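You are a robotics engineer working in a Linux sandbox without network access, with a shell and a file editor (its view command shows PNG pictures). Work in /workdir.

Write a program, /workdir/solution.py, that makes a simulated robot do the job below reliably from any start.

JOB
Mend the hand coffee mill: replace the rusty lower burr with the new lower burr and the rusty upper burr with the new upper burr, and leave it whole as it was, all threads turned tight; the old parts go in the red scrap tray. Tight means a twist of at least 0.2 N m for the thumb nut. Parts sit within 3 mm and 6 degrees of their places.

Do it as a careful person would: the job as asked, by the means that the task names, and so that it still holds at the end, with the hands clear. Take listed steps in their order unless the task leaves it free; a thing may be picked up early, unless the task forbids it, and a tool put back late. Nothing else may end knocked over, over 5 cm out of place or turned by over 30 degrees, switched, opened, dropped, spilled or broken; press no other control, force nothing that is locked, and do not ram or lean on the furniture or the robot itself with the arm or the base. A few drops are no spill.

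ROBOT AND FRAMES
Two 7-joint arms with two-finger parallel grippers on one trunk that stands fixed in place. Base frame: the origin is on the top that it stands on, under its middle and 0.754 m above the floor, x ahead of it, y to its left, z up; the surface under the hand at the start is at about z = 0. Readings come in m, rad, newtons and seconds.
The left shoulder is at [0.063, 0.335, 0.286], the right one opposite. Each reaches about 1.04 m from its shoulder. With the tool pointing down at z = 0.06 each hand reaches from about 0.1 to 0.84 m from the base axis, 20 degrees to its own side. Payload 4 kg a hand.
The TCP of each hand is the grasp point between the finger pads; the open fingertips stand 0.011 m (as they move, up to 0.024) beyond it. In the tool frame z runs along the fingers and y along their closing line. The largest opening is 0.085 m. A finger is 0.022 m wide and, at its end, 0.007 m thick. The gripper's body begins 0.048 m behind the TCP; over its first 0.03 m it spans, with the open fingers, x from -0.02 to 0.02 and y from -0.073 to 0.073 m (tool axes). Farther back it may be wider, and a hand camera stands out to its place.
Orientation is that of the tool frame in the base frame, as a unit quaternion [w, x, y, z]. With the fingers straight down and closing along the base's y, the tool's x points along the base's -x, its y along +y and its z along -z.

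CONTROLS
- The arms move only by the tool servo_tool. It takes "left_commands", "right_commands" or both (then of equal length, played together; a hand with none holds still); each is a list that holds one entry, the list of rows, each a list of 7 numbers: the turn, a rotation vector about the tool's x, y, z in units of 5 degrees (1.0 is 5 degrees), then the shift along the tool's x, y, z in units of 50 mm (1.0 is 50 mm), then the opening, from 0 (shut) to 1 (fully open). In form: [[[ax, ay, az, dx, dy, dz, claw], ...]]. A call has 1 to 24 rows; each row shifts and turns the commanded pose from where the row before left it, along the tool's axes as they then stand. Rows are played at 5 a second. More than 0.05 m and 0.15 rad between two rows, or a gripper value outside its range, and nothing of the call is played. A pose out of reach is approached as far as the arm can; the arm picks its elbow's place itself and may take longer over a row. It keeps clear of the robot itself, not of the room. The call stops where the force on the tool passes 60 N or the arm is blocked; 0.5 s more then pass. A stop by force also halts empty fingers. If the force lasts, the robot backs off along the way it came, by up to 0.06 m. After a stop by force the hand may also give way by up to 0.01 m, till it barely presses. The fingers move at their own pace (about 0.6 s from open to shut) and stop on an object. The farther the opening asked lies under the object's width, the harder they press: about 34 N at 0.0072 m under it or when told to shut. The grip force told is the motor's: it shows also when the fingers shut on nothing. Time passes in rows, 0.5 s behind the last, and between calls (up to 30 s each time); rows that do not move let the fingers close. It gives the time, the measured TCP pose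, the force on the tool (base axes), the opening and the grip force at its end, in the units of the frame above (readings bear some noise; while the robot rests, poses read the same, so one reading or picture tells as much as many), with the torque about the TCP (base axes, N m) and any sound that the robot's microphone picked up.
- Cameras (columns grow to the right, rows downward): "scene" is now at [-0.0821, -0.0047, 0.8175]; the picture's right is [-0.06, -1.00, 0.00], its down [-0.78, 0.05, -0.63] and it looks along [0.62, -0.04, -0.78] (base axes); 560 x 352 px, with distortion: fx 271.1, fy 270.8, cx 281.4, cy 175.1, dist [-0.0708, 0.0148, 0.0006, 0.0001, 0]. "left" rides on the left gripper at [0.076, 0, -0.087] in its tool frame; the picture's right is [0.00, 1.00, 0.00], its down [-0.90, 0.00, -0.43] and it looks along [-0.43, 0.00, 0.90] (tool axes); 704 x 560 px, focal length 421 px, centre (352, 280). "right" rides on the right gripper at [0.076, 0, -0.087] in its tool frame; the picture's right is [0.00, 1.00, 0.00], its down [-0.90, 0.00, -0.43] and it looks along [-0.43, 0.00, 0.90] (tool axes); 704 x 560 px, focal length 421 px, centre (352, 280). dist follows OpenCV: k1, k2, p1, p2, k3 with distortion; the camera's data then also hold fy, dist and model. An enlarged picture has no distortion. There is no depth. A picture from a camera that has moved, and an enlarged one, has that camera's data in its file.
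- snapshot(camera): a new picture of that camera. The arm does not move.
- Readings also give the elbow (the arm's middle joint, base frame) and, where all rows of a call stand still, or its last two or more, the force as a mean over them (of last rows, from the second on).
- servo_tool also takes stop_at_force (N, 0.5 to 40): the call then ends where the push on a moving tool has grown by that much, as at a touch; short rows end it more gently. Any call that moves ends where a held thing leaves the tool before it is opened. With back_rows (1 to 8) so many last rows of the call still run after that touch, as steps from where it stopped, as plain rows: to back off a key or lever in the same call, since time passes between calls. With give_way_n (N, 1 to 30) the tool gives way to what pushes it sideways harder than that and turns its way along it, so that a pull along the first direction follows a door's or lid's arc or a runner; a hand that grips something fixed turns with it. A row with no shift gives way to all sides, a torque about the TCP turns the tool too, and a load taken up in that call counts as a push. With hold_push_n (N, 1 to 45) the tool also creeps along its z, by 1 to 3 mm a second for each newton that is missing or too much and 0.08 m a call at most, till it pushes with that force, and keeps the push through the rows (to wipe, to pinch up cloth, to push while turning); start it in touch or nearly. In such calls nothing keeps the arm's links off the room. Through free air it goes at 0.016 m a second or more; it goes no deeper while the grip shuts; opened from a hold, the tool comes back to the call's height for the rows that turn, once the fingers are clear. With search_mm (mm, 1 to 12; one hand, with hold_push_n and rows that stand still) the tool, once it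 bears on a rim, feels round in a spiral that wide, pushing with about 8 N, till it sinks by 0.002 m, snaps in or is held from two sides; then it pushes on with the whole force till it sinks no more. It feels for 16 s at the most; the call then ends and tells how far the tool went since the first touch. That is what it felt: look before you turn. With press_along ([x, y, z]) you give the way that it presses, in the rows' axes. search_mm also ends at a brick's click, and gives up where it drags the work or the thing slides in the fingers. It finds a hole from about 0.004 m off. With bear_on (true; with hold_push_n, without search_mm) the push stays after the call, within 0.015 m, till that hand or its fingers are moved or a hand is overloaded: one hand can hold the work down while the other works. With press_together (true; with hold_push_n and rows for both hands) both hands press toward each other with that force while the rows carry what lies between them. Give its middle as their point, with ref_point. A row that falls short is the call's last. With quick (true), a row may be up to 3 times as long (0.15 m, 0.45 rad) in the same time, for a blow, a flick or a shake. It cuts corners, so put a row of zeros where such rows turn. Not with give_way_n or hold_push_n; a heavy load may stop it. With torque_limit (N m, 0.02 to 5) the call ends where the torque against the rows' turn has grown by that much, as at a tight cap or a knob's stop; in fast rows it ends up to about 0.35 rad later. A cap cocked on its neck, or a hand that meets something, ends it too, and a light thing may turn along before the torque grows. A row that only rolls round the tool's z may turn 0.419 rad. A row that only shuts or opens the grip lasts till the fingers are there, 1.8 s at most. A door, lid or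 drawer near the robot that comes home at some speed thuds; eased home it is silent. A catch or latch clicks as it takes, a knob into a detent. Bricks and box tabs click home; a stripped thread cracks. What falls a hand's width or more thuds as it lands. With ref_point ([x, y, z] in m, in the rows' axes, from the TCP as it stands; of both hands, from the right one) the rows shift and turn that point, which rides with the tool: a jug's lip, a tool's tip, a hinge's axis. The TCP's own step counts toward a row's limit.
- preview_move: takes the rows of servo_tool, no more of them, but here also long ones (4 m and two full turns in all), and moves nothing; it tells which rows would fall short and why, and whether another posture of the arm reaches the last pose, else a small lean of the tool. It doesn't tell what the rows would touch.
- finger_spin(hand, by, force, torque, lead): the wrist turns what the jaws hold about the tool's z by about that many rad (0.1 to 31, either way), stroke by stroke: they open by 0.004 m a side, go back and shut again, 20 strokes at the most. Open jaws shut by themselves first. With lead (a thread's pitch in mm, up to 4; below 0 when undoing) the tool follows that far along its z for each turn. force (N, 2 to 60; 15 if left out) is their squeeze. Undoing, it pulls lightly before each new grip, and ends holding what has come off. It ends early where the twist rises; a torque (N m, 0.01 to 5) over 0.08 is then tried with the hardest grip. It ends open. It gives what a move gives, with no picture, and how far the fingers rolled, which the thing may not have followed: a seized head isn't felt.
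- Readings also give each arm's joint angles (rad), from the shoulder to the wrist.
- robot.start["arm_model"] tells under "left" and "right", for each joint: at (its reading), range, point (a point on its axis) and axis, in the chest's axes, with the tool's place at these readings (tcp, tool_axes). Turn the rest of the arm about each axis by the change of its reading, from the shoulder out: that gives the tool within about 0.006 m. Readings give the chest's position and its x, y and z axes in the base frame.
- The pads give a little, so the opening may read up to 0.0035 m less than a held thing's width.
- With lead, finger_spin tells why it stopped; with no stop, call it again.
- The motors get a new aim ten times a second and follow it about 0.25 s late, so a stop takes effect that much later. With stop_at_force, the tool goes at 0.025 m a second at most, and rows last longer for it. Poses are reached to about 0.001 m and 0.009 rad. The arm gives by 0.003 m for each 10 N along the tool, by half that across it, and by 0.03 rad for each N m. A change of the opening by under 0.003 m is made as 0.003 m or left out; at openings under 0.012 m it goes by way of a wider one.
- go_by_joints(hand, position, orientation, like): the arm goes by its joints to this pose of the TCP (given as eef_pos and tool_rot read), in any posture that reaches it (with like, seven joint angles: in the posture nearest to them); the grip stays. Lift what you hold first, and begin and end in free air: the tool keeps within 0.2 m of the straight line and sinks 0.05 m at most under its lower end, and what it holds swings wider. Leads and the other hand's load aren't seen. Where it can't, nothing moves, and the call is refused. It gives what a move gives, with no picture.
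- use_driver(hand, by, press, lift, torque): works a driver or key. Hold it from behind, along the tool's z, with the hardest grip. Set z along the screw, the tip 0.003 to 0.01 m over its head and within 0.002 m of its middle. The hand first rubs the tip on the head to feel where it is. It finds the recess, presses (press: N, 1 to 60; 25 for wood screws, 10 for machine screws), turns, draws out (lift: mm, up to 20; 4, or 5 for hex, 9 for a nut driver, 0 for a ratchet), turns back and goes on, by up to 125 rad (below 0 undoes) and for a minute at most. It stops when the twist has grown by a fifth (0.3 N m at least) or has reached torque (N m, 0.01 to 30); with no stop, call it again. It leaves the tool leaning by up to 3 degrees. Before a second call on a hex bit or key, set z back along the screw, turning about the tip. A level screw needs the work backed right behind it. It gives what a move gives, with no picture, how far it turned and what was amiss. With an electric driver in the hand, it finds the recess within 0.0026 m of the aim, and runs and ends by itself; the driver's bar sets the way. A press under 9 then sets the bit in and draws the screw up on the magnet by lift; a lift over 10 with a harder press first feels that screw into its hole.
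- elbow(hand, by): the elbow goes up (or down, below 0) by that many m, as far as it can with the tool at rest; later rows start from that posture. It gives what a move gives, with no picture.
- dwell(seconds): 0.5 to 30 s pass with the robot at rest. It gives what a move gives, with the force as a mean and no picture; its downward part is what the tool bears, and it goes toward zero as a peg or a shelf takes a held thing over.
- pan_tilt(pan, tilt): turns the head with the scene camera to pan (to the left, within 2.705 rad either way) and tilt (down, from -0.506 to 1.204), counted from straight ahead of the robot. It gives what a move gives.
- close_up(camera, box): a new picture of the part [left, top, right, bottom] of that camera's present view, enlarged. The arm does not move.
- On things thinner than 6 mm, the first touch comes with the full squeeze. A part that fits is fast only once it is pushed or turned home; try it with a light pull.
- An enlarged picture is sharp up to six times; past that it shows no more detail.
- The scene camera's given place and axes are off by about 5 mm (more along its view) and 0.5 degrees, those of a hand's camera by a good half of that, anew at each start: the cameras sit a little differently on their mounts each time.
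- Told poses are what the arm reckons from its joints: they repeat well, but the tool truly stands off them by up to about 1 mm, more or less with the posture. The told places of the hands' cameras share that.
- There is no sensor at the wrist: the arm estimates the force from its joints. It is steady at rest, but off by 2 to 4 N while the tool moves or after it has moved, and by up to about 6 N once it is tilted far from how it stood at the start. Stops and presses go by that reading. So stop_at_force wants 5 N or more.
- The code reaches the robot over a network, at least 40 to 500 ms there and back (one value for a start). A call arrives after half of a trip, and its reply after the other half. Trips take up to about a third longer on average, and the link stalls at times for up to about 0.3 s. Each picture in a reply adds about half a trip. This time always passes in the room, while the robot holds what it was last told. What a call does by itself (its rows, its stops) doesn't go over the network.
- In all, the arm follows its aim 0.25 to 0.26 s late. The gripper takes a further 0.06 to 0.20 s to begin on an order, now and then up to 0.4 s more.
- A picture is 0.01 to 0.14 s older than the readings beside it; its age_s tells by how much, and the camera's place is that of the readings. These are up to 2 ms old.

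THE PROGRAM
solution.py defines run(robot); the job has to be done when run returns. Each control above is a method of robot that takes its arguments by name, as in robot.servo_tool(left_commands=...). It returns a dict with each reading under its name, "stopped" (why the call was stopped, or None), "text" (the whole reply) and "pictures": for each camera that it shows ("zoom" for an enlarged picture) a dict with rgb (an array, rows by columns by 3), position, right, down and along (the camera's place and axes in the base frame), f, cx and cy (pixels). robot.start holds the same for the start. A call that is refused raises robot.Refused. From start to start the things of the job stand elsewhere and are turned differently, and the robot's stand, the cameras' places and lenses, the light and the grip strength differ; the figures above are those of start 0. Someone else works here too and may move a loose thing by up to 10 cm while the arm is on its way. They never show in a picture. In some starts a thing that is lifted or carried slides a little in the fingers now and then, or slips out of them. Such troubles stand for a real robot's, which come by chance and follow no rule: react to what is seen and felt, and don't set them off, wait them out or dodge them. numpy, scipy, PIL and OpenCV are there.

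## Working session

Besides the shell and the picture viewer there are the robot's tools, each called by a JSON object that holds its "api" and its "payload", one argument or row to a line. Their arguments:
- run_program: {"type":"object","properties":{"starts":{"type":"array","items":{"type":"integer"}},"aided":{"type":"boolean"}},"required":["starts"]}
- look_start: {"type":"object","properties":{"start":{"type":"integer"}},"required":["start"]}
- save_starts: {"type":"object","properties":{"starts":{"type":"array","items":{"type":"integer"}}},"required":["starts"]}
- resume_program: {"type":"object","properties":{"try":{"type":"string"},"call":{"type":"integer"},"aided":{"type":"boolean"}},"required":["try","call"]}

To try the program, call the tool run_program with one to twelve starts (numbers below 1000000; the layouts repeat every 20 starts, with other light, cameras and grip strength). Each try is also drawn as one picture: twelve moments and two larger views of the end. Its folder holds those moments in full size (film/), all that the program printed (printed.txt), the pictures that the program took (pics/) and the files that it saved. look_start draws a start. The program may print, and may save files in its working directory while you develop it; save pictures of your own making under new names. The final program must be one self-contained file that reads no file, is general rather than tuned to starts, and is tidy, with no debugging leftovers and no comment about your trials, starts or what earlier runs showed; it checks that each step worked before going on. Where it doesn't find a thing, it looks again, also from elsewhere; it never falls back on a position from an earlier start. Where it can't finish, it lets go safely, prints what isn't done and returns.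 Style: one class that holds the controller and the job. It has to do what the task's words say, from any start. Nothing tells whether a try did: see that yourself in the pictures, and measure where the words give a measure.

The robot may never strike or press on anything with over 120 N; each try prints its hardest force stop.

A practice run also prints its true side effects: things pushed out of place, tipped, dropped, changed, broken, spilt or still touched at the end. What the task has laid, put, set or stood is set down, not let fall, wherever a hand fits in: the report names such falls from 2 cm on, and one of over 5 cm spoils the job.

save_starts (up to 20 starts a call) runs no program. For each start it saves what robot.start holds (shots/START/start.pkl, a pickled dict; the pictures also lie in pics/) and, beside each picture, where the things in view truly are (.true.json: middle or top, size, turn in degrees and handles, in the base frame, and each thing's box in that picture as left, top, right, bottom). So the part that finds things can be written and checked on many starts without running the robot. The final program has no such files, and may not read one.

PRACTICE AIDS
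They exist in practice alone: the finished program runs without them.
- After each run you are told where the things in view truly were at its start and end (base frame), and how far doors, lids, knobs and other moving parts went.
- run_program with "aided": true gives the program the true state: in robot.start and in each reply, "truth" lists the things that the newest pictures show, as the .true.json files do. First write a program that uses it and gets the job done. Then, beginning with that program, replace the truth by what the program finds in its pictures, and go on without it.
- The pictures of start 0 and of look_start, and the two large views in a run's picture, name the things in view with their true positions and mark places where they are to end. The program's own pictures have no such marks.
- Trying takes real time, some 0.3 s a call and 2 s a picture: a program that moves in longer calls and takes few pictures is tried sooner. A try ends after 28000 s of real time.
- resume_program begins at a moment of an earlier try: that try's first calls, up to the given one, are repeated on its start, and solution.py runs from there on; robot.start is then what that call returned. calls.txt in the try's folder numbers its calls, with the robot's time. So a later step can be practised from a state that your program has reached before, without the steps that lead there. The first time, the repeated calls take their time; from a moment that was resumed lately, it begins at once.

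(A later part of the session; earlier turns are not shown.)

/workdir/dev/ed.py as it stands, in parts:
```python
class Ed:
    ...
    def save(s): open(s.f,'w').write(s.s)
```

{"api": "run_program", "payload": {
  "starts": [1024,1025,1026,1027,1028,1029,1030,1031,1032,1033,1034,1035]
}}

```text
start 1024: the program ran to its end; ended at 1163 s after 517 calls; force stops 0; side effects: none; picture: runs/033_start1024/film.png
truly, at the start (base frame, m): new lower burr middle [0.46, -0.247, 0.019], turned -100.0 degrees; new upper burr middle [0.545, -0.25, 0.023], turned 90.0 degrees; burr housing middle [0.505, 0.02, 0.139], turned 90.0 degrees; bean hopper middle [0.505, 0.02, 0.191], turned 90.0 degrees; mill crank middle [0.505, 0.064, 0.246], turned 90.0 degrees; thumb nut middle [0.505, 0.02, 0.247], turned 90.0 degrees; mill scrap top [0.545, 0.275, 0.016], turned 90.0 degrees; coffee mill leaflet middle [0.175, 0.02, 0.133], turned 90.0 degrees; coffee mill base middle [0.508, 0.02, 0.131], turned 90.0 degrees; oak work board middle [0.48, 0.02, 0.006], turned 90.0 degrees; red scrap tray middle [0.545, 0.275, 0.025], turned 90.0 degrees
truly, at the end (base frame, m): new lower burr middle [0.505, 0.02, 0.123], turned -172.0 degrees; new upper burr middle [0.505, 0.02, 0.14], turned 92.0 degrees; burr housing middle [0.505, 0.019, 0.139], turned 88.0 degrees; bean hopper middle [0.506, 0.019, 0.191], turned 90.0 degrees; mill crank middle [0.505, 0.063, 0.246], turned 90.0 degrees; thumb nut middle [0.505, 0.02, 0.247], turned 79.0 degrees; rusty lower burr middle [0.542, 0.308, 0.023], turned 90.0 degrees; rusty upper burr middle [0.543, 0.239, 0.027], turned 90.0 degrees; mill scrap top [0.543, 0.276, 0.016], turned 90.0 degrees; red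 scrap tray middle [0.543, 0.276, 0.025], turned 90.0 degrees
Mishap: the crank slipped out of the fingers.
Mishap: the crank slipped out of the fingers.
Mishap: the fingers did not close on the crank.
Mishap: the new lower burr slipped out of the fingers.
The mill is mended.

start 1025: the program ran to its end; ended at 769 s after 362 calls; force stops 0; side effects: none; picture: runs/033_start1025/film.png
truly, at the start (base frame, m): new lower burr middle [0.564, -0.226, 0.019], turned 166.0 degrees; new upper burr middle [0.595, -0.3, 0.023], turned 90.0 degrees; burr housing middle [0.555, -0.03, 0.139], turned 90.0 degrees; bean hopper middle [0.555, -0.03, 0.191], turned 90.0 degrees; mill crank middle [0.555, 0.014, 0.246], turned 90.0 degrees; thumb nut middle [0.555, -0.03, 0.247], turned 90.0 degrees; mill scrap top [0.595, 0.225, 0.016], turned 90.0 degrees; coffee mill base middle [0.558, -0.03, 0.131], turned 90.0 degrees; coffee mill leaflet middle [0.225, -0.03, 0.133], turned 90.0 degrees; oak work board middle [0.53, -0.03, 0.006], turned 90.0 degrees
truly, at the end (base frame, m): new lower burr middle [0.554, -0.029, 0.123], turned 135.0 degrees; new upper burr middle [0.555, -0.029, 0.14], turned 91.0 degrees; burr housing middle [0.556, -0.03, 0.139], turned 90.0 degrees; bean hopper middle [0.556, -0.03, 0.191], turned 91.0 degrees; mill crank middle [0.555, 0.013, 0.246], turned 89.0 degrees; thumb nut middle [0.555, -0.03, 0.247], turned 74.0 degrees; rusty lower burr middle [0.596, 0.259, 0.023], turned 90.0 degrees; rusty upper burr middle [0.596, 0.191, 0.027], turned 91.0 degrees; mill scrap top [0.595, 0.226, 0.016], turned 90.0 degrees; red scrap tray middle [0.595, 0.226, 0.025], turned 90.0 degrees; icing tip middle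 [0.18, -0.33, 0.019], turned 99.0 degrees
The mill is mended.

start 1026: the program ran to its end; ended at 817 s after 368 calls; force stops 0; side effects: none; picture: runs/033_start1026/film.png
truly, at the start (base frame, m): new lower burr middle [0.518, -0.262, 0.019], turned -162.0 degrees; new upper burr middle [0.595, -0.3, 0.023], turned 90.0 degrees; burr housing middle [0.555, -0.03, 0.139], turned 90.0 degrees; bean hopper middle [0.555, -0.03, 0.191], turned 90.0 degrees; mill crank middle [0.555, 0.014, 0.246], turned 90.0 degrees; thumb nut middle [0.555, -0.03, 0.247], turned 90.0 degrees; mill scrap top [0.595, 0.225, 0.016], turned 90.0 degrees; coffee mill leaflet middle [0.225, -0.03, 0.133], turned 90.0 degrees; coffee mill base middle [0.558, -0.03, 0.131], turned 90.0 degrees; icing tip middle [0.18, -0.33, 0.019], turned 99.0 degrees; oak work board middle [0.53, -0.03, 0.006], turned 90.0 degrees
truly, at the end (base frame, m): new lower burr middle [0.556, -0.03, 0.123], turned 128.0 degrees; new upper burr middle [0.555, -0.03, 0.14], turned 90.0 degrees; burr housing middle [0.555, -0.029, 0.139], turned 90.0 degrees; bean hopper middle [0.556, -0.03, 0.191], turned 87.0 degrees; mill crank middle [0.554, 0.013, 0.246], turned 91.0 degrees; thumb nut middle [0.555, -0.03, 0.247], turned 66.0 degrees; rusty lower burr middle [0.594, 0.259, 0.023], turned 90.0 degrees; rusty upper burr middle [0.593, 0.191, 0.027], turned 90.0 degrees; mill scrap top [0.594, 0.225, 0.016], turned 90.0 degrees; red scrap tray middle [0.594, 0.225, 0.025], turned 90.0 degrees; icing tip middle [0.18, -0.33, 0.019], turned 99.0 degrees
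The mill is mended.

start 1027: the program ran to its end; ended at 772 s after 368 calls; force stops 0; side effects: none; picture: runs/033_start1027/film.png
truly, at the start (base frame, m): new lower burr middle [0.511, -0.263, 0.019], turned 19.0 degrees; new upper burr middle [0.595, -0.3, 0.023], turned 90.0 degrees; burr housing middle [0.555, -0.03, 0.139], turned 90.0 degrees; bean hopper middle [0.555, -0.03, 0.191], turned 90.0 degrees; mill crank middle [0.555, 0.014, 0.246], turned 90.0 degrees; thumb nut middle [0.555, -0.03, 0.247], turned 90.0 degrees; rusty upper burr middle [0.555, -0.03, 0.14], turned 90.0 degrees; mill scrap top [0.595, 0.225, 0.016], turned 90.0 degrees; coffee mill leaflet middle [0.225, -0.03, 0.133], turned 90.0 degrees; coffee mill base middle [0.558, -0.03, 0.131], turned 90.0 degrees; red scrap tray middle [0.595, 0.225, 0.025], turned 90.0 degrees
truly, at the end (base frame, m): new lower burr middle [0.556, -0.03, 0.123], turned -31.0 degrees; new upper burr middle [0.556, -0.03, 0.14], turned 91.0 degrees; burr housing middle [0.554, -0.031, 0.139], turned 90.0 degrees; bean hopper middle [0.556, -0.031, 0.191], turned 90.0 degrees; mill crank middle [0.555, 0.013, 0.246], turned 91.0 degrees; thumb nut middle [0.555, -0.03, 0.247], turned 73.0 degrees; rusty lower burr middle [0.595, 0.259, 0.023], turned 90.0 degrees; rusty upper burr middle [0.595, 0.195, 0.027], turned 90.0 degrees; mill scrap top [0.595, 0.226, 0.016], turned 90.0 degrees; red scrap tray middle [0.595, 0.226, 0.025], turned 90.0 degrees; icing tip middle [0.18, -0.33, 0.019], turned 99.0 degrees
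The mill is mended.

start 1028: the program ran to its end; ended at 941 s after 371 calls; force stops 0; side effects: none; picture: runs/033_start1028/film.png
truly, at the start (base frame, m): new lower burr middle [0.511, -0.216, 0.019], turned 112.0 degrees; new upper burr middle [0.595, -0.25, 0.023], turned 90.0 degrees; burr housing middle [0.555, 0.02, 0.139], turned 90.0 degrees; bean hopper middle [0.555, 0.02, 0.191], turned 90.0 degrees; mill crank middle [0.555, 0.064, 0.246], turned 90.0 degrees; thumb nut middle [0.555, 0.02, 0.247], turned 90.0 degrees; mill scrap top [0.595, 0.275, 0.016], turned 90.0 degrees; coffee mill leaflet middle [0.225, 0.02, 0.133], turned 90.0 degrees; coffee mill base middle [0.558, 0.02, 0.131], turned 90.0 degrees; icing tip middle [0.18, -0.28, 0.019], turned 99.0 degrees
truly, at the end (base frame, m): new lower burr middle [0.556, 0.02, 0.123], turned 52.0 degrees; new upper burr middle [0.555, 0.021, 0.14], turned 90.0 degrees; burr housing middle [0.554, 0.02, 0.139], turned 91.0 degrees; bean hopper middle [0.554, 0.019, 0.191], turned 89.0 degrees; mill crank middle [0.554, 0.063, 0.246], turned 91.0 degrees; thumb nut middle [0.555, 0.02, 0.247], turned 74.0 degrees; rusty lower burr middle [0.59, 0.309, 0.023], turned 89.0 degrees; rusty upper burr middle [0.591, 0.242, 0.027], turned 90.0 degrees; mill scrap top [0.591, 0.276, 0.016], turned 90.0 degrees; red scrap tray middle [0.591, 0.276, 0.025], turned 90.0 degrees; icing tip middle [0.18, -0.28, 0.019], turned 99.0 degrees
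The mill is mended.

start 1029: the program ran to its end; ended at 1454 s after 528 calls; force stops 0; side effects: none; picture: runs/033_start1029/film.png
truly, at the start (base frame, m): new lower burr middle [0.618, -0.226, 0.019], turned -94.0 degrees; new upper burr middle [0.595, -0.3, 0.023], turned 90.0 degrees; burr housing middle [0.555, -0.03, 0.139], turned 90.0 degrees; bean hopper middle [0.555, -0.03, 0.191], turned 90.0 degrees; mill crank middle [0.555, 0.014, 0.246], turned 90.0 degrees; thumb nut middle [0.555, -0.03, 0.247], turned 90.0 degrees; mill scrap top [0.595, 0.225, 0.016], turned 90.0 degrees; coffee mill leaflet middle [0.225, -0.03, 0.133], turned 90.0 degrees
truly, at the end (base frame, m): new lower burr middle [0.618, -0.226, 0.019], turned -93.0 degrees; new upper burr middle [0.595, -0.3, 0.023], turned 90.0 degrees; burr housing middle [0.666, 0.088, 0.044], turned 29.0 degrees; bean hopper middle [0.536, 0.099, 0.039], turned 89.0 degrees; mill crank middle [0.494, -0.286, 0.033], turned 91.0 degrees; thumb nut middle [0.515, -0.2, 0.021], turned 32.0 degrees; rusty lower burr middle [0.555, -0.03, 0.123], turned 90.0 degrees; rusty upper burr middle [0.555, -0.03, 0.14], turned 90.0 degrees; mill scrap top [0.595, 0.225, 0.016], turned 90.0 degrees; red scrap tray middle [0.595, 0.225, 0.025], turned 90.0 degrees; icing tip middle [0.18, -0.33, 0.019], turned 99.0 degrees
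Mishap: the housing is nowhere to be seen.
Mishap: the housing slipped out of the fingers.
Not done: bring the housing to the bench; bring the rusty upper burr to the tray; bring the rusty lower burr to the tray; bring the new lower burr to the mill; bring the new upper burr to the mill; bring the housing to the mill; bring the hopper to the mill; bring the crank to the mill; bring the thumb nut to the mill; tighten the thumb nut.

start 1030: the program ran to its end; ended at 916 s after 402 calls; force stops 0; side effects: none; picture: runs/033_start1030/film.png
truly, at the start (base frame, m): new lower burr middle [0.557, -0.223, 0.019], turned -89.0 degrees; new upper burr middle [0.595, -0.3, 0.023], turned 90.0 degrees; burr housing middle [0.555, -0.03, 0.139], turned 90.0 degrees; bean hopper middle [0.555, -0.03, 0.191], turned 90.0 degrees; mill crank middle [0.555, 0.014, 0.246], turned 90.0 degrees; thumb nut middle [0.555, -0.03, 0.247], turned 90.0 degrees; mill scrap top [0.595, 0.225, 0.016], turned 90.0 degrees; coffee mill leaflet middle [0.225, -0.03, 0.133], turned 90.0 degrees; coffee mill base middle [0.558, -0.03, 0.131], turned 90.0 degrees; oak work board middle [0.53, -0.03, 0.006], turned 90.0 degrees; icing tip middle [0.18, -0.33, 0.019], turned 99.0 degrees; red scrap tray middle [0.595, 0.225, 0.025], turned 90.0 degrees
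truly, at the end (base frame, m): new lower burr middle [0.555, -0.03, 0.123], turned -110.0 degrees; new upper burr middle [0.555, -0.029, 0.14], turned 90.0 degrees; burr housing middle [0.555, -0.031, 0.139], turned 89.0 degrees; bean hopper middle [0.555, -0.03, 0.191], turned 94.0 degrees; mill crank middle [0.555, 0.013, 0.246], turned 90.0 degrees; thumb nut middle [0.555, -0.03, 0.247], turned 115.0 degrees; rusty lower burr middle [0.594, 0.26, 0.023], turned 90.0 degrees; rusty upper burr middle [0.594, 0.191, 0.027], turned 91.0 degrees; mill scrap top [0.594, 0.226, 0.016], turned 91.0 degrees; red scrap tray middle [0.594, 0.226, 0.025], turned 91.0 degrees; icing tip middle [0.18, -0.33, 0.019], turned 99.0 degrees
Mishap: the thumb nut has shifted in the fingers.
The mill is mended.

start 1031: the program ran to its end; ended at 1361 s after 715 calls; force stops 0; side effects: none; picture: runs/033_start1031/film.png
truly, at the start (base frame, m): new lower burr middle [0.66, -0.156, 0.015], turned -21.0 degrees; new upper burr middle [0.595, -0.3, 0.023], turned 90.0 degrees; burr housing middle [0.555, -0.03, 0.139], turned 90.0 degrees; bean hopper middle [0.555, -0.03, 0.191], turned 90.0 degrees; mill crank middle [0.555, 0.014, 0.246], turned 90.0 degrees; thumb nut middle [0.555, -0.03, 0.247], turned 90.0 degrees; mill scrap top [0.595, 0.225, 0.016], turned 90.0 degrees; coffee mill leaflet middle [0.225, -0.03, 0.133], turned 90.0 degrees; coffee mill base middle [0.558, -0.03, 0.131], turned 90.0 degrees; oak work board middle [0.53, -0.03, 0.006], turned 90.0 degrees; icing tip middle [0.18, -0.33, 0.019], turned 99.0 degrees
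truly, at the end (base frame, m): new lower burr middle [0.554, -0.031, 0.123], turned -156.0 degrees; new upper burr middle [0.553, -0.031, 0.14], turned 99.0 degrees; burr housing middle [0.552, -0.031, 0.139], turned 90.0 degrees; bean hopper middle [0.551, -0.031, 0.191], turned 88.0 degrees; mill crank middle [0.431, -0.265, 0.033], turned 93.0 degrees; thumb nut middle [0.474, -0.181, 0.021], turned 28.0 degrees; rusty lower burr middle [0.593, 0.257, 0.023], turned 87.0 degrees; rusty upper burr middle [0.594, 0.201, 0.027], turned 90.0 degrees; mill scrap top [0.594, 0.225, 0.016], turned 90.0 degrees; red scrap tray middle [0.594, 0.225, 0.025], turned 90.0 degrees; icing tip middle [0.18, -0.33, 0.019], turned 99.0 degrees
Mishap: the hopper is nowhere to be seen.
Mishap: something is in the way of the rusty lower burr.
Mishap: the new lower burr has shifted in the fingers.
Not done: bring the hopper to the mill; bring the crank to the mill; bring the thumb nut to the mill; tighten the thumb nut.

start 1032: the program ran to its end; ended at 778 s after 364 calls; force stops 0; side effects: none; picture: runs/033_start1032/film.png
truly, at the start (base frame, m): new lower burr middle [0.622, -0.18, 0.013], turned 97.0 degrees; new upper burr middle [0.545, -0.25, 0.023], turned 90.0 degrees; burr housing middle [0.505, 0.02, 0.139], turned 90.0 degrees; bean hopper middle [0.505, 0.02, 0.191], turned 90.0 degrees; mill crank middle [0.505, 0.064, 0.246], turned 90.0 degrees; thumb nut middle [0.505, 0.02, 0.247], turned 90.0 degrees; rusty upper burr middle [0.505, 0.02, 0.14], turned 90.0 degrees; mill scrap top [0.545, 0.275, 0.016], turned 90.0 degrees; coffee mill leaflet middle [0.175, 0.02, 0.133], turned 90.0 degrees; coffee mill base middle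 [0.508, 0.02, 0.131], turned 90.0 degrees; oak work board middle [0.48, 0.02, 0.006], turned 90.0 degrees
truly, at the end (base frame, m): new lower burr middle [0.505, 0.021, 0.123], turned 97.0 degrees; new upper burr middle [0.505, 0.02, 0.14], turned 92.0 degrees; burr housing middle [0.505, 0.019, 0.139], turned 90.0 degrees; bean hopper middle [0.506, 0.019, 0.191], turned 85.0 degrees; mill crank middle [0.504, 0.063, 0.246], turned 91.0 degrees; thumb nut middle [0.505, 0.02, 0.247], turned 76.0 degrees; rusty lower burr middle [0.545, 0.309, 0.023], turned 90.0 degrees; rusty upper burr middle [0.545, 0.24, 0.027], turned 90.0 degrees; mill scrap top [0.545, 0.276, 0.016], turned 90.0 degrees; red scrap tray middle [0.545, 0.276, 0.025], turned 90.0 degrees
The mill is mended.

start 1033: the program ran to its end; ended at 838 s after 360 calls; force stops 0; side effects: none; picture: runs/033_start1033/film.png
truly, at the start (base frame, m): new lower burr middle [0.542, -0.219, 0.019], turned 175.0 degrees; new upper burr middle [0.595, -0.3, 0.023], turned 90.0 degrees; burr housing middle [0.555, -0.03, 0.139], turned 90.0 degrees; bean hopper middle [0.555, -0.03, 0.191], turned 90.0 degrees; mill crank middle [0.555, 0.014, 0.246], turned 90.0 degrees; thumb nut middle [0.555, -0.03, 0.247], turned 90.0 degrees; mill scrap top [0.595, 0.225, 0.016], turned 90.0 degrees; coffee mill leaflet middle [0.225, -0.03, 0.133], turned 90.0 degrees; coffee mill base middle [0.558, -0.03, 0.131], turned 90.0 degrees; red scrap tray middle [0.595, 0.225, 0.025], turned 90.0 degrees; oak work board middle [0.53, -0.03, 0.006], turned 90.0 degrees
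truly, at the end (base frame, m): new lower burr middle [0.555, -0.03, 0.123], turned 155.0 degrees; new upper burr middle [0.555, -0.03, 0.14], turned 90.0 degrees; burr housing middle [0.555, -0.03, 0.139], turned 91.0 degrees; bean hopper middle [0.556, -0.031, 0.191], turned 91.0 degrees; mill crank middle [0.555, 0.013, 0.246], turned 91.0 degrees; thumb nut middle [0.555, -0.03, 0.247], turned 73.0 degrees; rusty lower burr middle [0.596, 0.258, 0.023], turned 92.0 degrees; rusty upper burr middle [0.597, 0.191, 0.027], turned 91.0 degrees; mill scrap top [0.596, 0.226, 0.016], turned 90.0 degrees; red scrap tray middle [0.596, 0.226, 0.025], turned 90.0 degrees; icing tip middle [0.18, -0.33, 0.019], turned 99.0 degrees
The mill is mended.

start 1034: the program ran to its end; ended at 798 s after 379 calls; force stops 0; side effects: none; picture: runs/033_start1034/film.png
truly, at the start (base frame, m): new lower burr middle [0.566, -0.325, 0.017], turned 93.0 degrees; new upper burr middle [0.545, -0.25, 0.023], turned 90.0 degrees; burr housing middle [0.505, 0.02, 0.139], turned 90.0 degrees; bean hopper middle [0.505, 0.02, 0.191], turned 90.0 degrees; mill crank middle [0.505, 0.064, 0.246], turned 90.0 degrees; thumb nut middle [0.505, 0.02, 0.247], turned 90.0 degrees; mill scrap top [0.545, 0.275, 0.016], turned 90.0 degrees; coffee mill leaflet middle [0.175, 0.02, 0.133], turned 90.0 degrees; coffee mill base middle [0.508, 0.02, 0.131], turned 90.0 degrees
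truly, at the end (base frame, m): new upper burr middle [0.505, 0.02, 0.14], turned 90.0 degrees; burr housing middle [0.506, 0.02, 0.139], turned 90.0 degrees; bean hopper middle [0.506, 0.019, 0.191], turned 95.0 degrees; mill crank middle [0.504, 0.063, 0.246], turned 91.0 degrees; thumb nut middle [0.505, 0.02, 0.247], turned 116.0 degrees; rusty lower burr middle [0.545, 0.309, 0.023], turned 91.0 degrees; rusty upper burr middle [0.546, 0.24, 0.027], turned 90.0 degrees; mill scrap top [0.545, 0.276, 0.016], turned 90.0 degrees; red scrap tray middle [0.545, 0.276, 0.025], turned 90.0 degrees
Mishap: the fingers did not close on the thumb nut.
The mill is mended.

start 1035: the program ran to its end; ended at 777 s after 368 calls; force stops 0; side effects: none; picture: runs/033_start1035/film.png
truly, at the start (base frame, m): new lower burr middle [0.659, -0.202, 0.016], turned -142.0 degrees; new upper burr middle [0.595, -0.3, 0.023], turned 90.0 degrees; burr housing middle [0.555, -0.03, 0.139], turned 90.0 degrees; bean hopper middle [0.555, -0.03, 0.191], turned 90.0 degrees; mill crank middle [0.555, 0.014, 0.246], turned 90.0 degrees; thumb nut middle [0.555, -0.03, 0.247], turned 90.0 degrees; mill scrap top [0.595, 0.225, 0.016], turned 90.0 degrees; coffee mill leaflet middle [0.225, -0.03, 0.133], turned 90.0 degrees; coffee mill base middle [0.558, -0.03, 0.131], turned 90.0 degrees; oak work board middle [0.53, -0.03, 0.006], turned 90.0 degrees; icing tip middle [0.18, -0.33, 0.019], turned 99.0 degrees
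truly, at the end (base frame, m): new lower burr middle [0.555, -0.029, 0.123], turned -134.0 degrees; new upper burr middle [0.555, -0.03, 0.14], turned 94.0 degrees; burr housing middle [0.555, -0.03, 0.139], turned 92.0 degrees; bean hopper middle [0.554, -0.03, 0.191], turned 89.0 degrees; mill crank middle [0.555, 0.013, 0.246], turned 91.0 degrees; thumb nut middle [0.555, -0.03, 0.247], turned 76.0 degrees; rusty lower burr middle [0.593, 0.259, 0.023], turned 90.0 degrees; rusty upper burr middle [0.594, 0.203, 0.027], turned 90.0 degrees; mill scrap top [0.594, 0.226, 0.016], turned 90.0 degrees; red scrap tray middle [0.594, 0.226, 0.025], turned 90.0 degrees; icing tip middle [0.18, -0.33, 0.019], turned 99.0 degrees
The mill is mended.
```

View /workdir/runs/033_start1029/film.png

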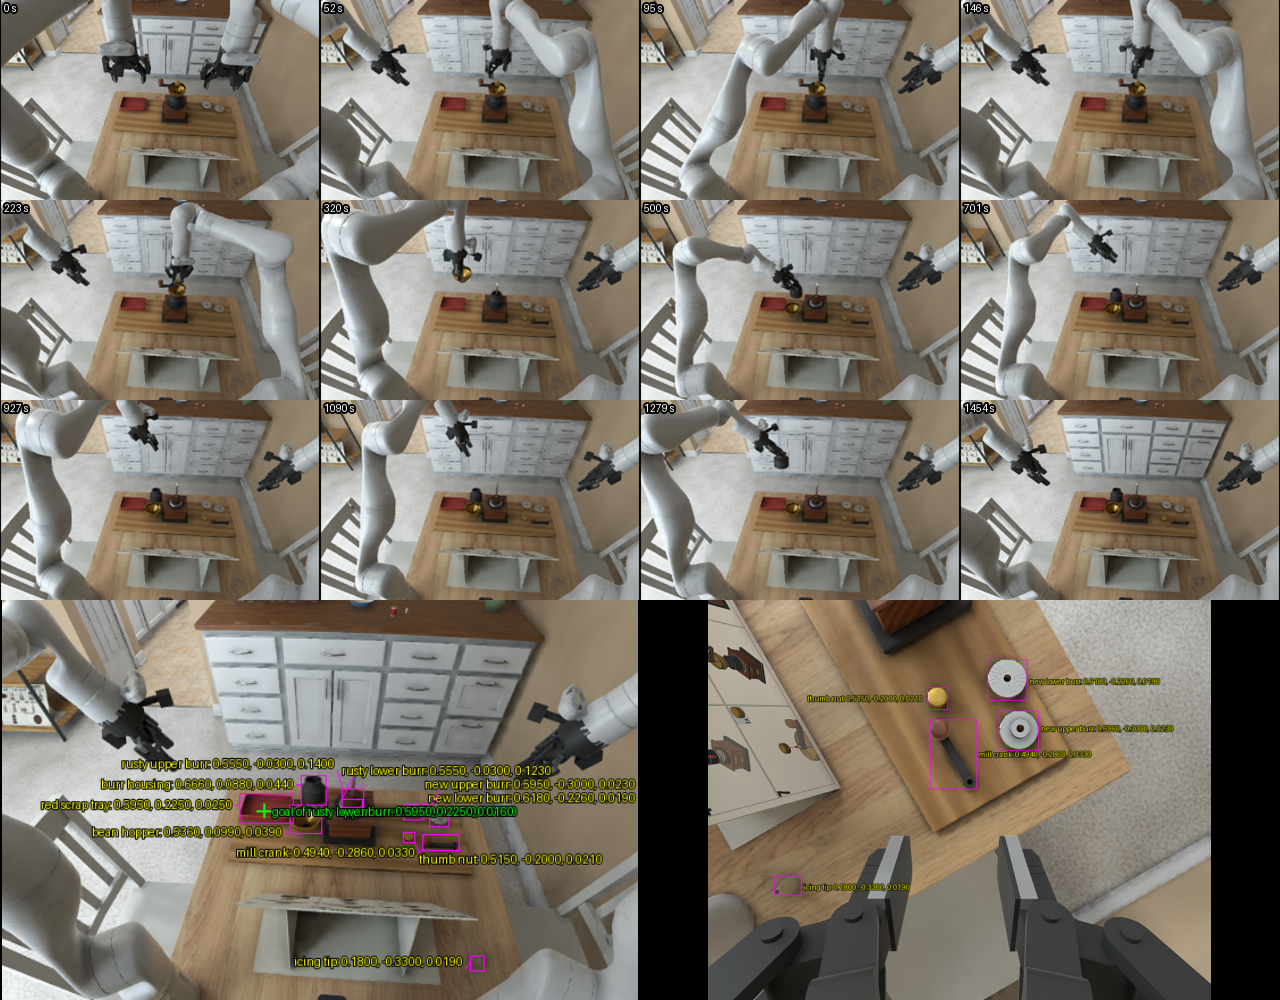

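View /workdir/runs/033_start1031/film.png

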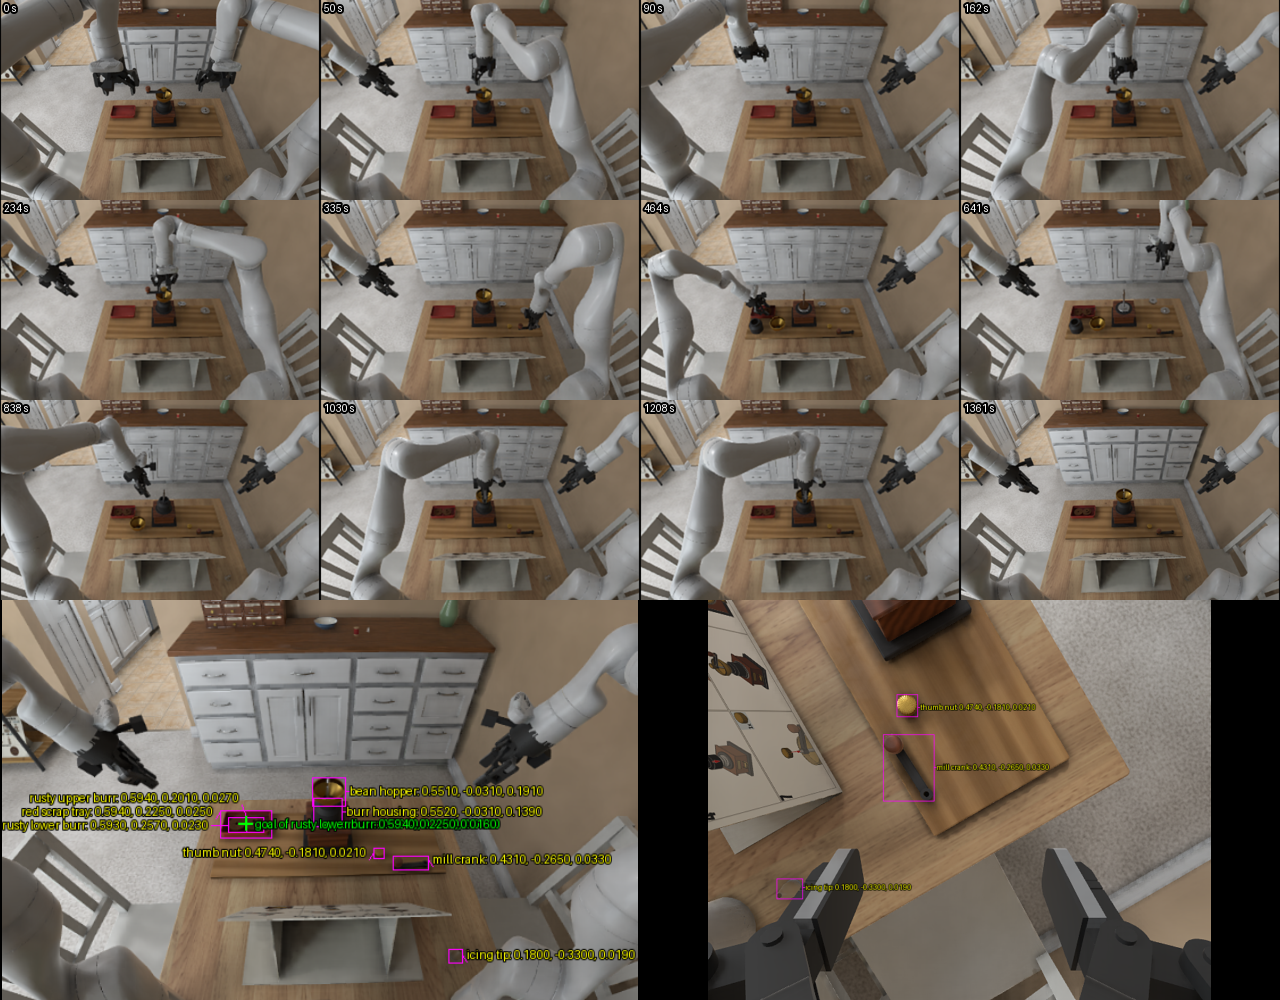

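```bash
cd /workdir && ls runs/033_start1029 runs/033_start1029/pics | head -30; ls runs/033_start1029/pics | wc -l; cut -c1-150 runs/033_start1029/calls.txt | sed -n 120,215p
```

```text
runs/033_start1029:
calls.txt
film
film.png
pics
printed.txt
solution.py

runs/033_start1029/pics:
000_left.json
000_left.png
000_right.json
000_right.png
000_scene.json
000_scene.png
012_right.json
012_right.png
013_zoom.json
013_zoom.png
018_zoom.json
018_zoom.png
022_zoom.json
022_zoom.png
024_zoom.json
024_zoom.png
028_zoom.json
028_zoom.png
032_zoom.json
032_zoom.png
038_left.json
306
120 305.6 s servo_tool
121 310.3 s servo_tool
122 311.6 s servo_tool
123 316.2 s servo_tool
124 318.2 s servo_tool
125 320.3 s servo_tool
126 321.3 s servo_tool
127 321.7 s snapshot
128 322.2 s close_up
129 324.6 s servo_tool
130 327.2 s servo_tool
131 331.2 s servo_tool
132 332.8 s servo_tool
133 333.9 s servo_tool
134 335.3 s servo_tool
135 335.7 s close_up
136 337.8 s servo_tool
137 339.8 s go_by_joints
138 342.0 s go_by_joints
139 342.3 s close_up
140 343.6 s servo_tool
141 349.4 s servo_tool
142 351.4 s servo_tool
143 353.3 s servo_tool
144 359.0 s servo_tool
145 361.3 s servo_tool
146 363.3 s servo_tool
147 366.9 s servo_tool
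148 368.0 s servo_tool
149 368.4 s snapshot
150 369.0 s close_up
151 372.8 s servo_tool
152 375.3 s servo_tool
153 378.9 s servo_tool
154 380.4 s servo_tool
155 381.6 s servo_tool
156 382.9 s servo_tool
157 383.2 s close_up
158 383.8 s snapshot
159 384.3 s close_up
160 384.9 s close_up
161 385.4 s close_up
162 388.1 s servo_tool
163 390.7 s go_by_joints
164 394.8 s go_by_joints
165 399.3 s go_by_joints
166 399.6 s snapshot
167 400.2 s close_up
168 400.7 s close_up
169 401.2 s close_up
170 401.8 s close_up
171 408.2 s go_by_joints
172 411.6 s go_by_joints
173 411.9 s snapshot
174 412.5 s close_up
175 416.1 s go_by_joints
176 416.4 s snapshot
177 416.9 s close_up
178 417.4 s close_up
179 418.0 s close_up
180 421.3 s go_by_joints
181 425.1 s go_by_joints
182 425.5 s snapshot
183 426.0 s close_up
184 426.6 s close_up
185 427.2 s close_up
186 431.4 s go_by_joints
187 431.8 s snapshot
188 432.4 s close_up
189 435.6 s go_by_joints
190 435.9 s close_up
191 438.8 s go_by_joints
192 439.1 s close_up
193 445.9 s go_by_joints
194 446.2 s close_up
195 449.2 s go_by_joints
196 449.5 s close_up
197 461.6 s go_by_joints
198 469.7 s servo_tool
199 473.7 s servo_tool
200 475.7 s servo_tool
201 477.9 s servo_tool
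202 482.2 s servo_tool
203 484.2 s servo_tool
204 485.3 s servo_tool
205 485.6 s snapshot
206 486.2 s close_up
207 489.1 s servo_tool
208 491.0 s servo_tool
209 500.4 s servo_tool
210 504.5 s servo_tool
211 505.8 s servo_tool
212 507.6 s servo_tool
213 509.6 s servo_tool
214 512.7 s go_by_joints
215 515.5 s go_by_joints
```

```bash
cd /workdir && cat dev/mont.py; ls runs/033_start1031/pics | grep png | tr '\n' ' ' | cut -c1-1500; python3 - <<'X'
from PIL import Image
import glob
def mont(files,out,cols=3,w=470):
    ims=[Image.open(f).convert('RGB') for f in files]
    h=int(w*560/704); rows=(len(ims)+cols-1)//cols
    M=Image.new('RGB',(cols*w,rows*h))
    for i,im in enumerate(ims): M.paste(im.resize((w,h)),(i%cols*w,i//cols*h))
    M.save(out)
d='runs/033_start1029/pics/'
mont([glob.glob(d+f'{n:03d}_*.png')[0] for n in (139,157,158,166,190,192)],'/tmp/a.png')
X
```

```text
import sys
from PIL import Image, ImageDraw
out=sys.argv[1]; n=int(sys.argv[2]); sc=float(sys.argv[3]); fs=sys.argv[4:]
ims=[Image.open(f).convert('RGB') for f in fs]
ims=[i.resize((int(i.width*sc),int(i.height*sc)),Image.LANCZOS) for i in ims]
w=max(i.width for i in ims);h=max(i.height for i in ims)
M=Image.new('RGB',(w*n,h*((len(ims)+n-1)//n)))
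for k,i in enumerate(ims):
    ImageDraw.Draw(i).text((2,2),'/'.join(fs[k].replace('/pics','').split('/')[-2:]),fill=(0,255,255))
    M.paste(i,(w*(k%n),h*(k//n)))
M.save(out)
000_left.png 000_right.png 000_scene.png 012_right.png 013_zoom.png 018_zoom.png 020_zoom.png 024_zoom.png 026_zoom.png 030_zoom.png 032_zoom.png 036_zoom.png 042_left.png 046_left.png 049_left.png 053_left.png 060_right.png 061_zoom.png 066_zoom.png 070_zoom.png 074_zoom.png 078_zoom.png 083_left.png 084_zoom.png 086_zoom.png 091_zoom.png 095_zoom.png 098_zoom.png 103_left.png 104_zoom.png 109_zoom.png 113_right.png 114_zoom.png 115_zoom.png 116_right.png 117_zoom.png 120_zoom.png 122_zoom.png 155_right.png 156_zoom.png 163_zoom.png 167_zoom.png 169_zoom.png 176_right.png 177_zoom.png 185_zoom.png 193_zoom.png 201_left.png 202_zoom.png 209_zoom.png 214_zoom.png 225_left.png 226_zoom.png 227_zoom.png 228_zoom.png 235_zoom.png 238_zoom.png 248_zoom.png 249_zoom.png 259_zoom.png 263_zoom.png 273_zoom.png 274_zoom.png 283_left.png 284_zoom.png 285_zoom.png 295_left.png 296_zoom.png 298_zoom.png 300_zoom.png 303_zoom.png 311_zoom.png 312_zoom.png 321_zoom.png 328_zoom.png 329_right.png 330_zoom.png 331_zoom.png 332_zoom.png 333_zoom.png 337_right.png 338_zoom.png 339_zoom.png 342_zoom.png 355_zoom.png 356_zoom.png 358_right.png 359_zoom.png 360_zoom.png 361_zoom.png 370_right.png 372_zoom.png 374_zoom.png 378_zoom.png 380_zoom.png 389_zoom.png 390_zoom.png 396_zoom.png 403_zoom.png 407_zoom.png 409_zoom.png 416_zoom.png 417_zoom.png 423_zoom.png 431_zoom.png 435_zoom.png 442_zoom.png 443_zoom.png 452_zoom.png 457_zoom.png 464_zoom.png 465_zoom.png 471_zoom.png 478_zoom.png 487_zoTraceback (most recent call last):
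  File "<stdin>", line 10, in <module>
IndexError: list index out of range
```

View /tmp/a.png

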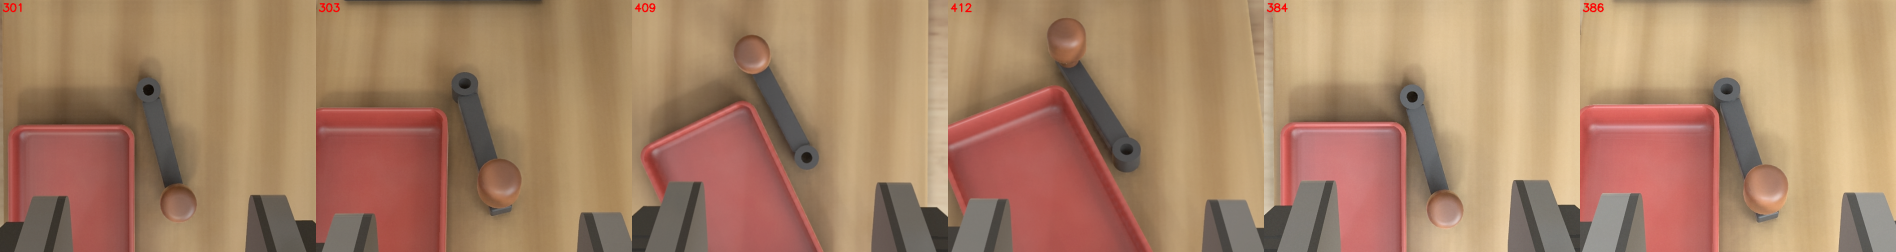

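```bash
cd /workdir && ls runs/033_start1029/pics | grep png | tr '\n' ' ' | cut -c400-1500; d=runs/033_start1031/pics; python3 dev/mont.py /tmp/b1031.png 3 0.66 $d/012_right.png $d/042_left.png $d/046_left.png $d/083_left.png $d/084_zoom.png $d/091_zoom.png
```

```text
3_zoom.png 139_zoom.png 148_zoom.png 157_left.png 158_zoom.png 165_zoom.png 170_zoom.png 181_left.png 182_zoom.png 190_zoom.png 191_left.png 192_zoom.png 193_zoom.png 194_zoom.png 200_left.png 201_zoom.png 202_zoom.png 203_zoom.png 204_zoom.png 207_left.png 208_zoom.png 210_left.png 211_zoom.png 212_zoom.png 213_zoom.png 217_left.png 218_zoom.png 219_zoom.png 220_zoom.png 222_left.png 223_zoom.png 225_zoom.png 227_zoom.png 230_zoom.png 232_zoom.png 242_left.png 243_zoom.png 254_left.png 255_zoom.png 258_zoom.png 260_zoom.png 263_zoom.png 265_zoom.png 275_left.png 276_zoom.png 286_left.png 287_zoom.png 290_zoom.png 292_zoom.png 294_zoom.png 297_zoom.png 299_zoom.png 301_zoom.png 305_left.png 306_zoom.png 309_zoom.png 312_zoom.png 315_zoom.png 318_zoom.png 327_left.png 328_zoom.png 338_left.png 339_zoom.png 341_zoom.png 343_zoom.png 345_zoom.png 347_zoom.png 357_left.png 358_zoom.png 369_left.png 370_zoom.png 372_zoom.png 374_zoom.png 376_zoom.png 378_zoom.png 388_left.png 389_zoom.png 400_left.png 401_zoom.png 403_zoom.png 405_zoom.png 407_zoom.png 409_zoom.png 419_left.png 420_zoom.pn
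```

View /tmp/b1031.png

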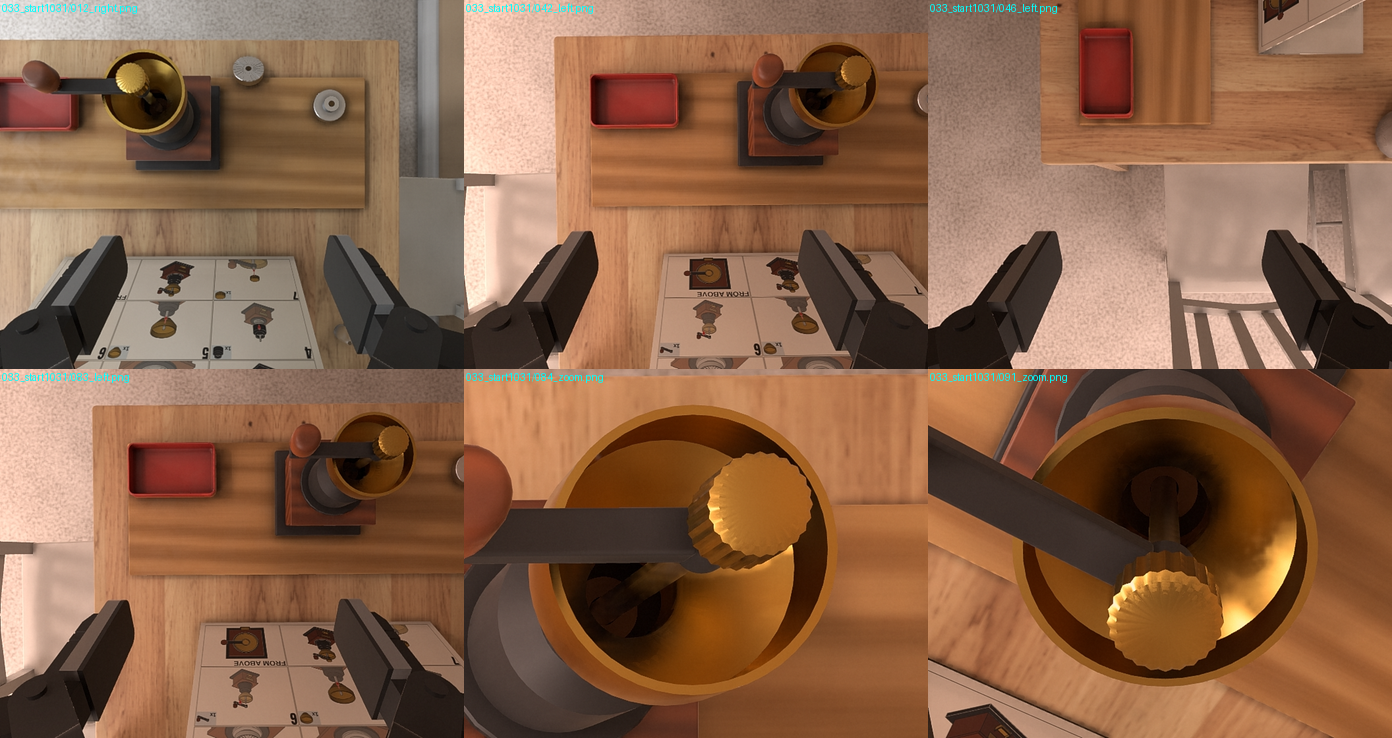

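```bash
cd /workdir && d=runs/033_start1029/pics; python3 dev/mont.py /tmp/b1029.png 3 0.66 $d/000_left.png $d/170_zoom.png $d/190_zoom.png $d/191_left.png $d/200_left.png $d/258_zoom.png
```

```text
(no output)
```

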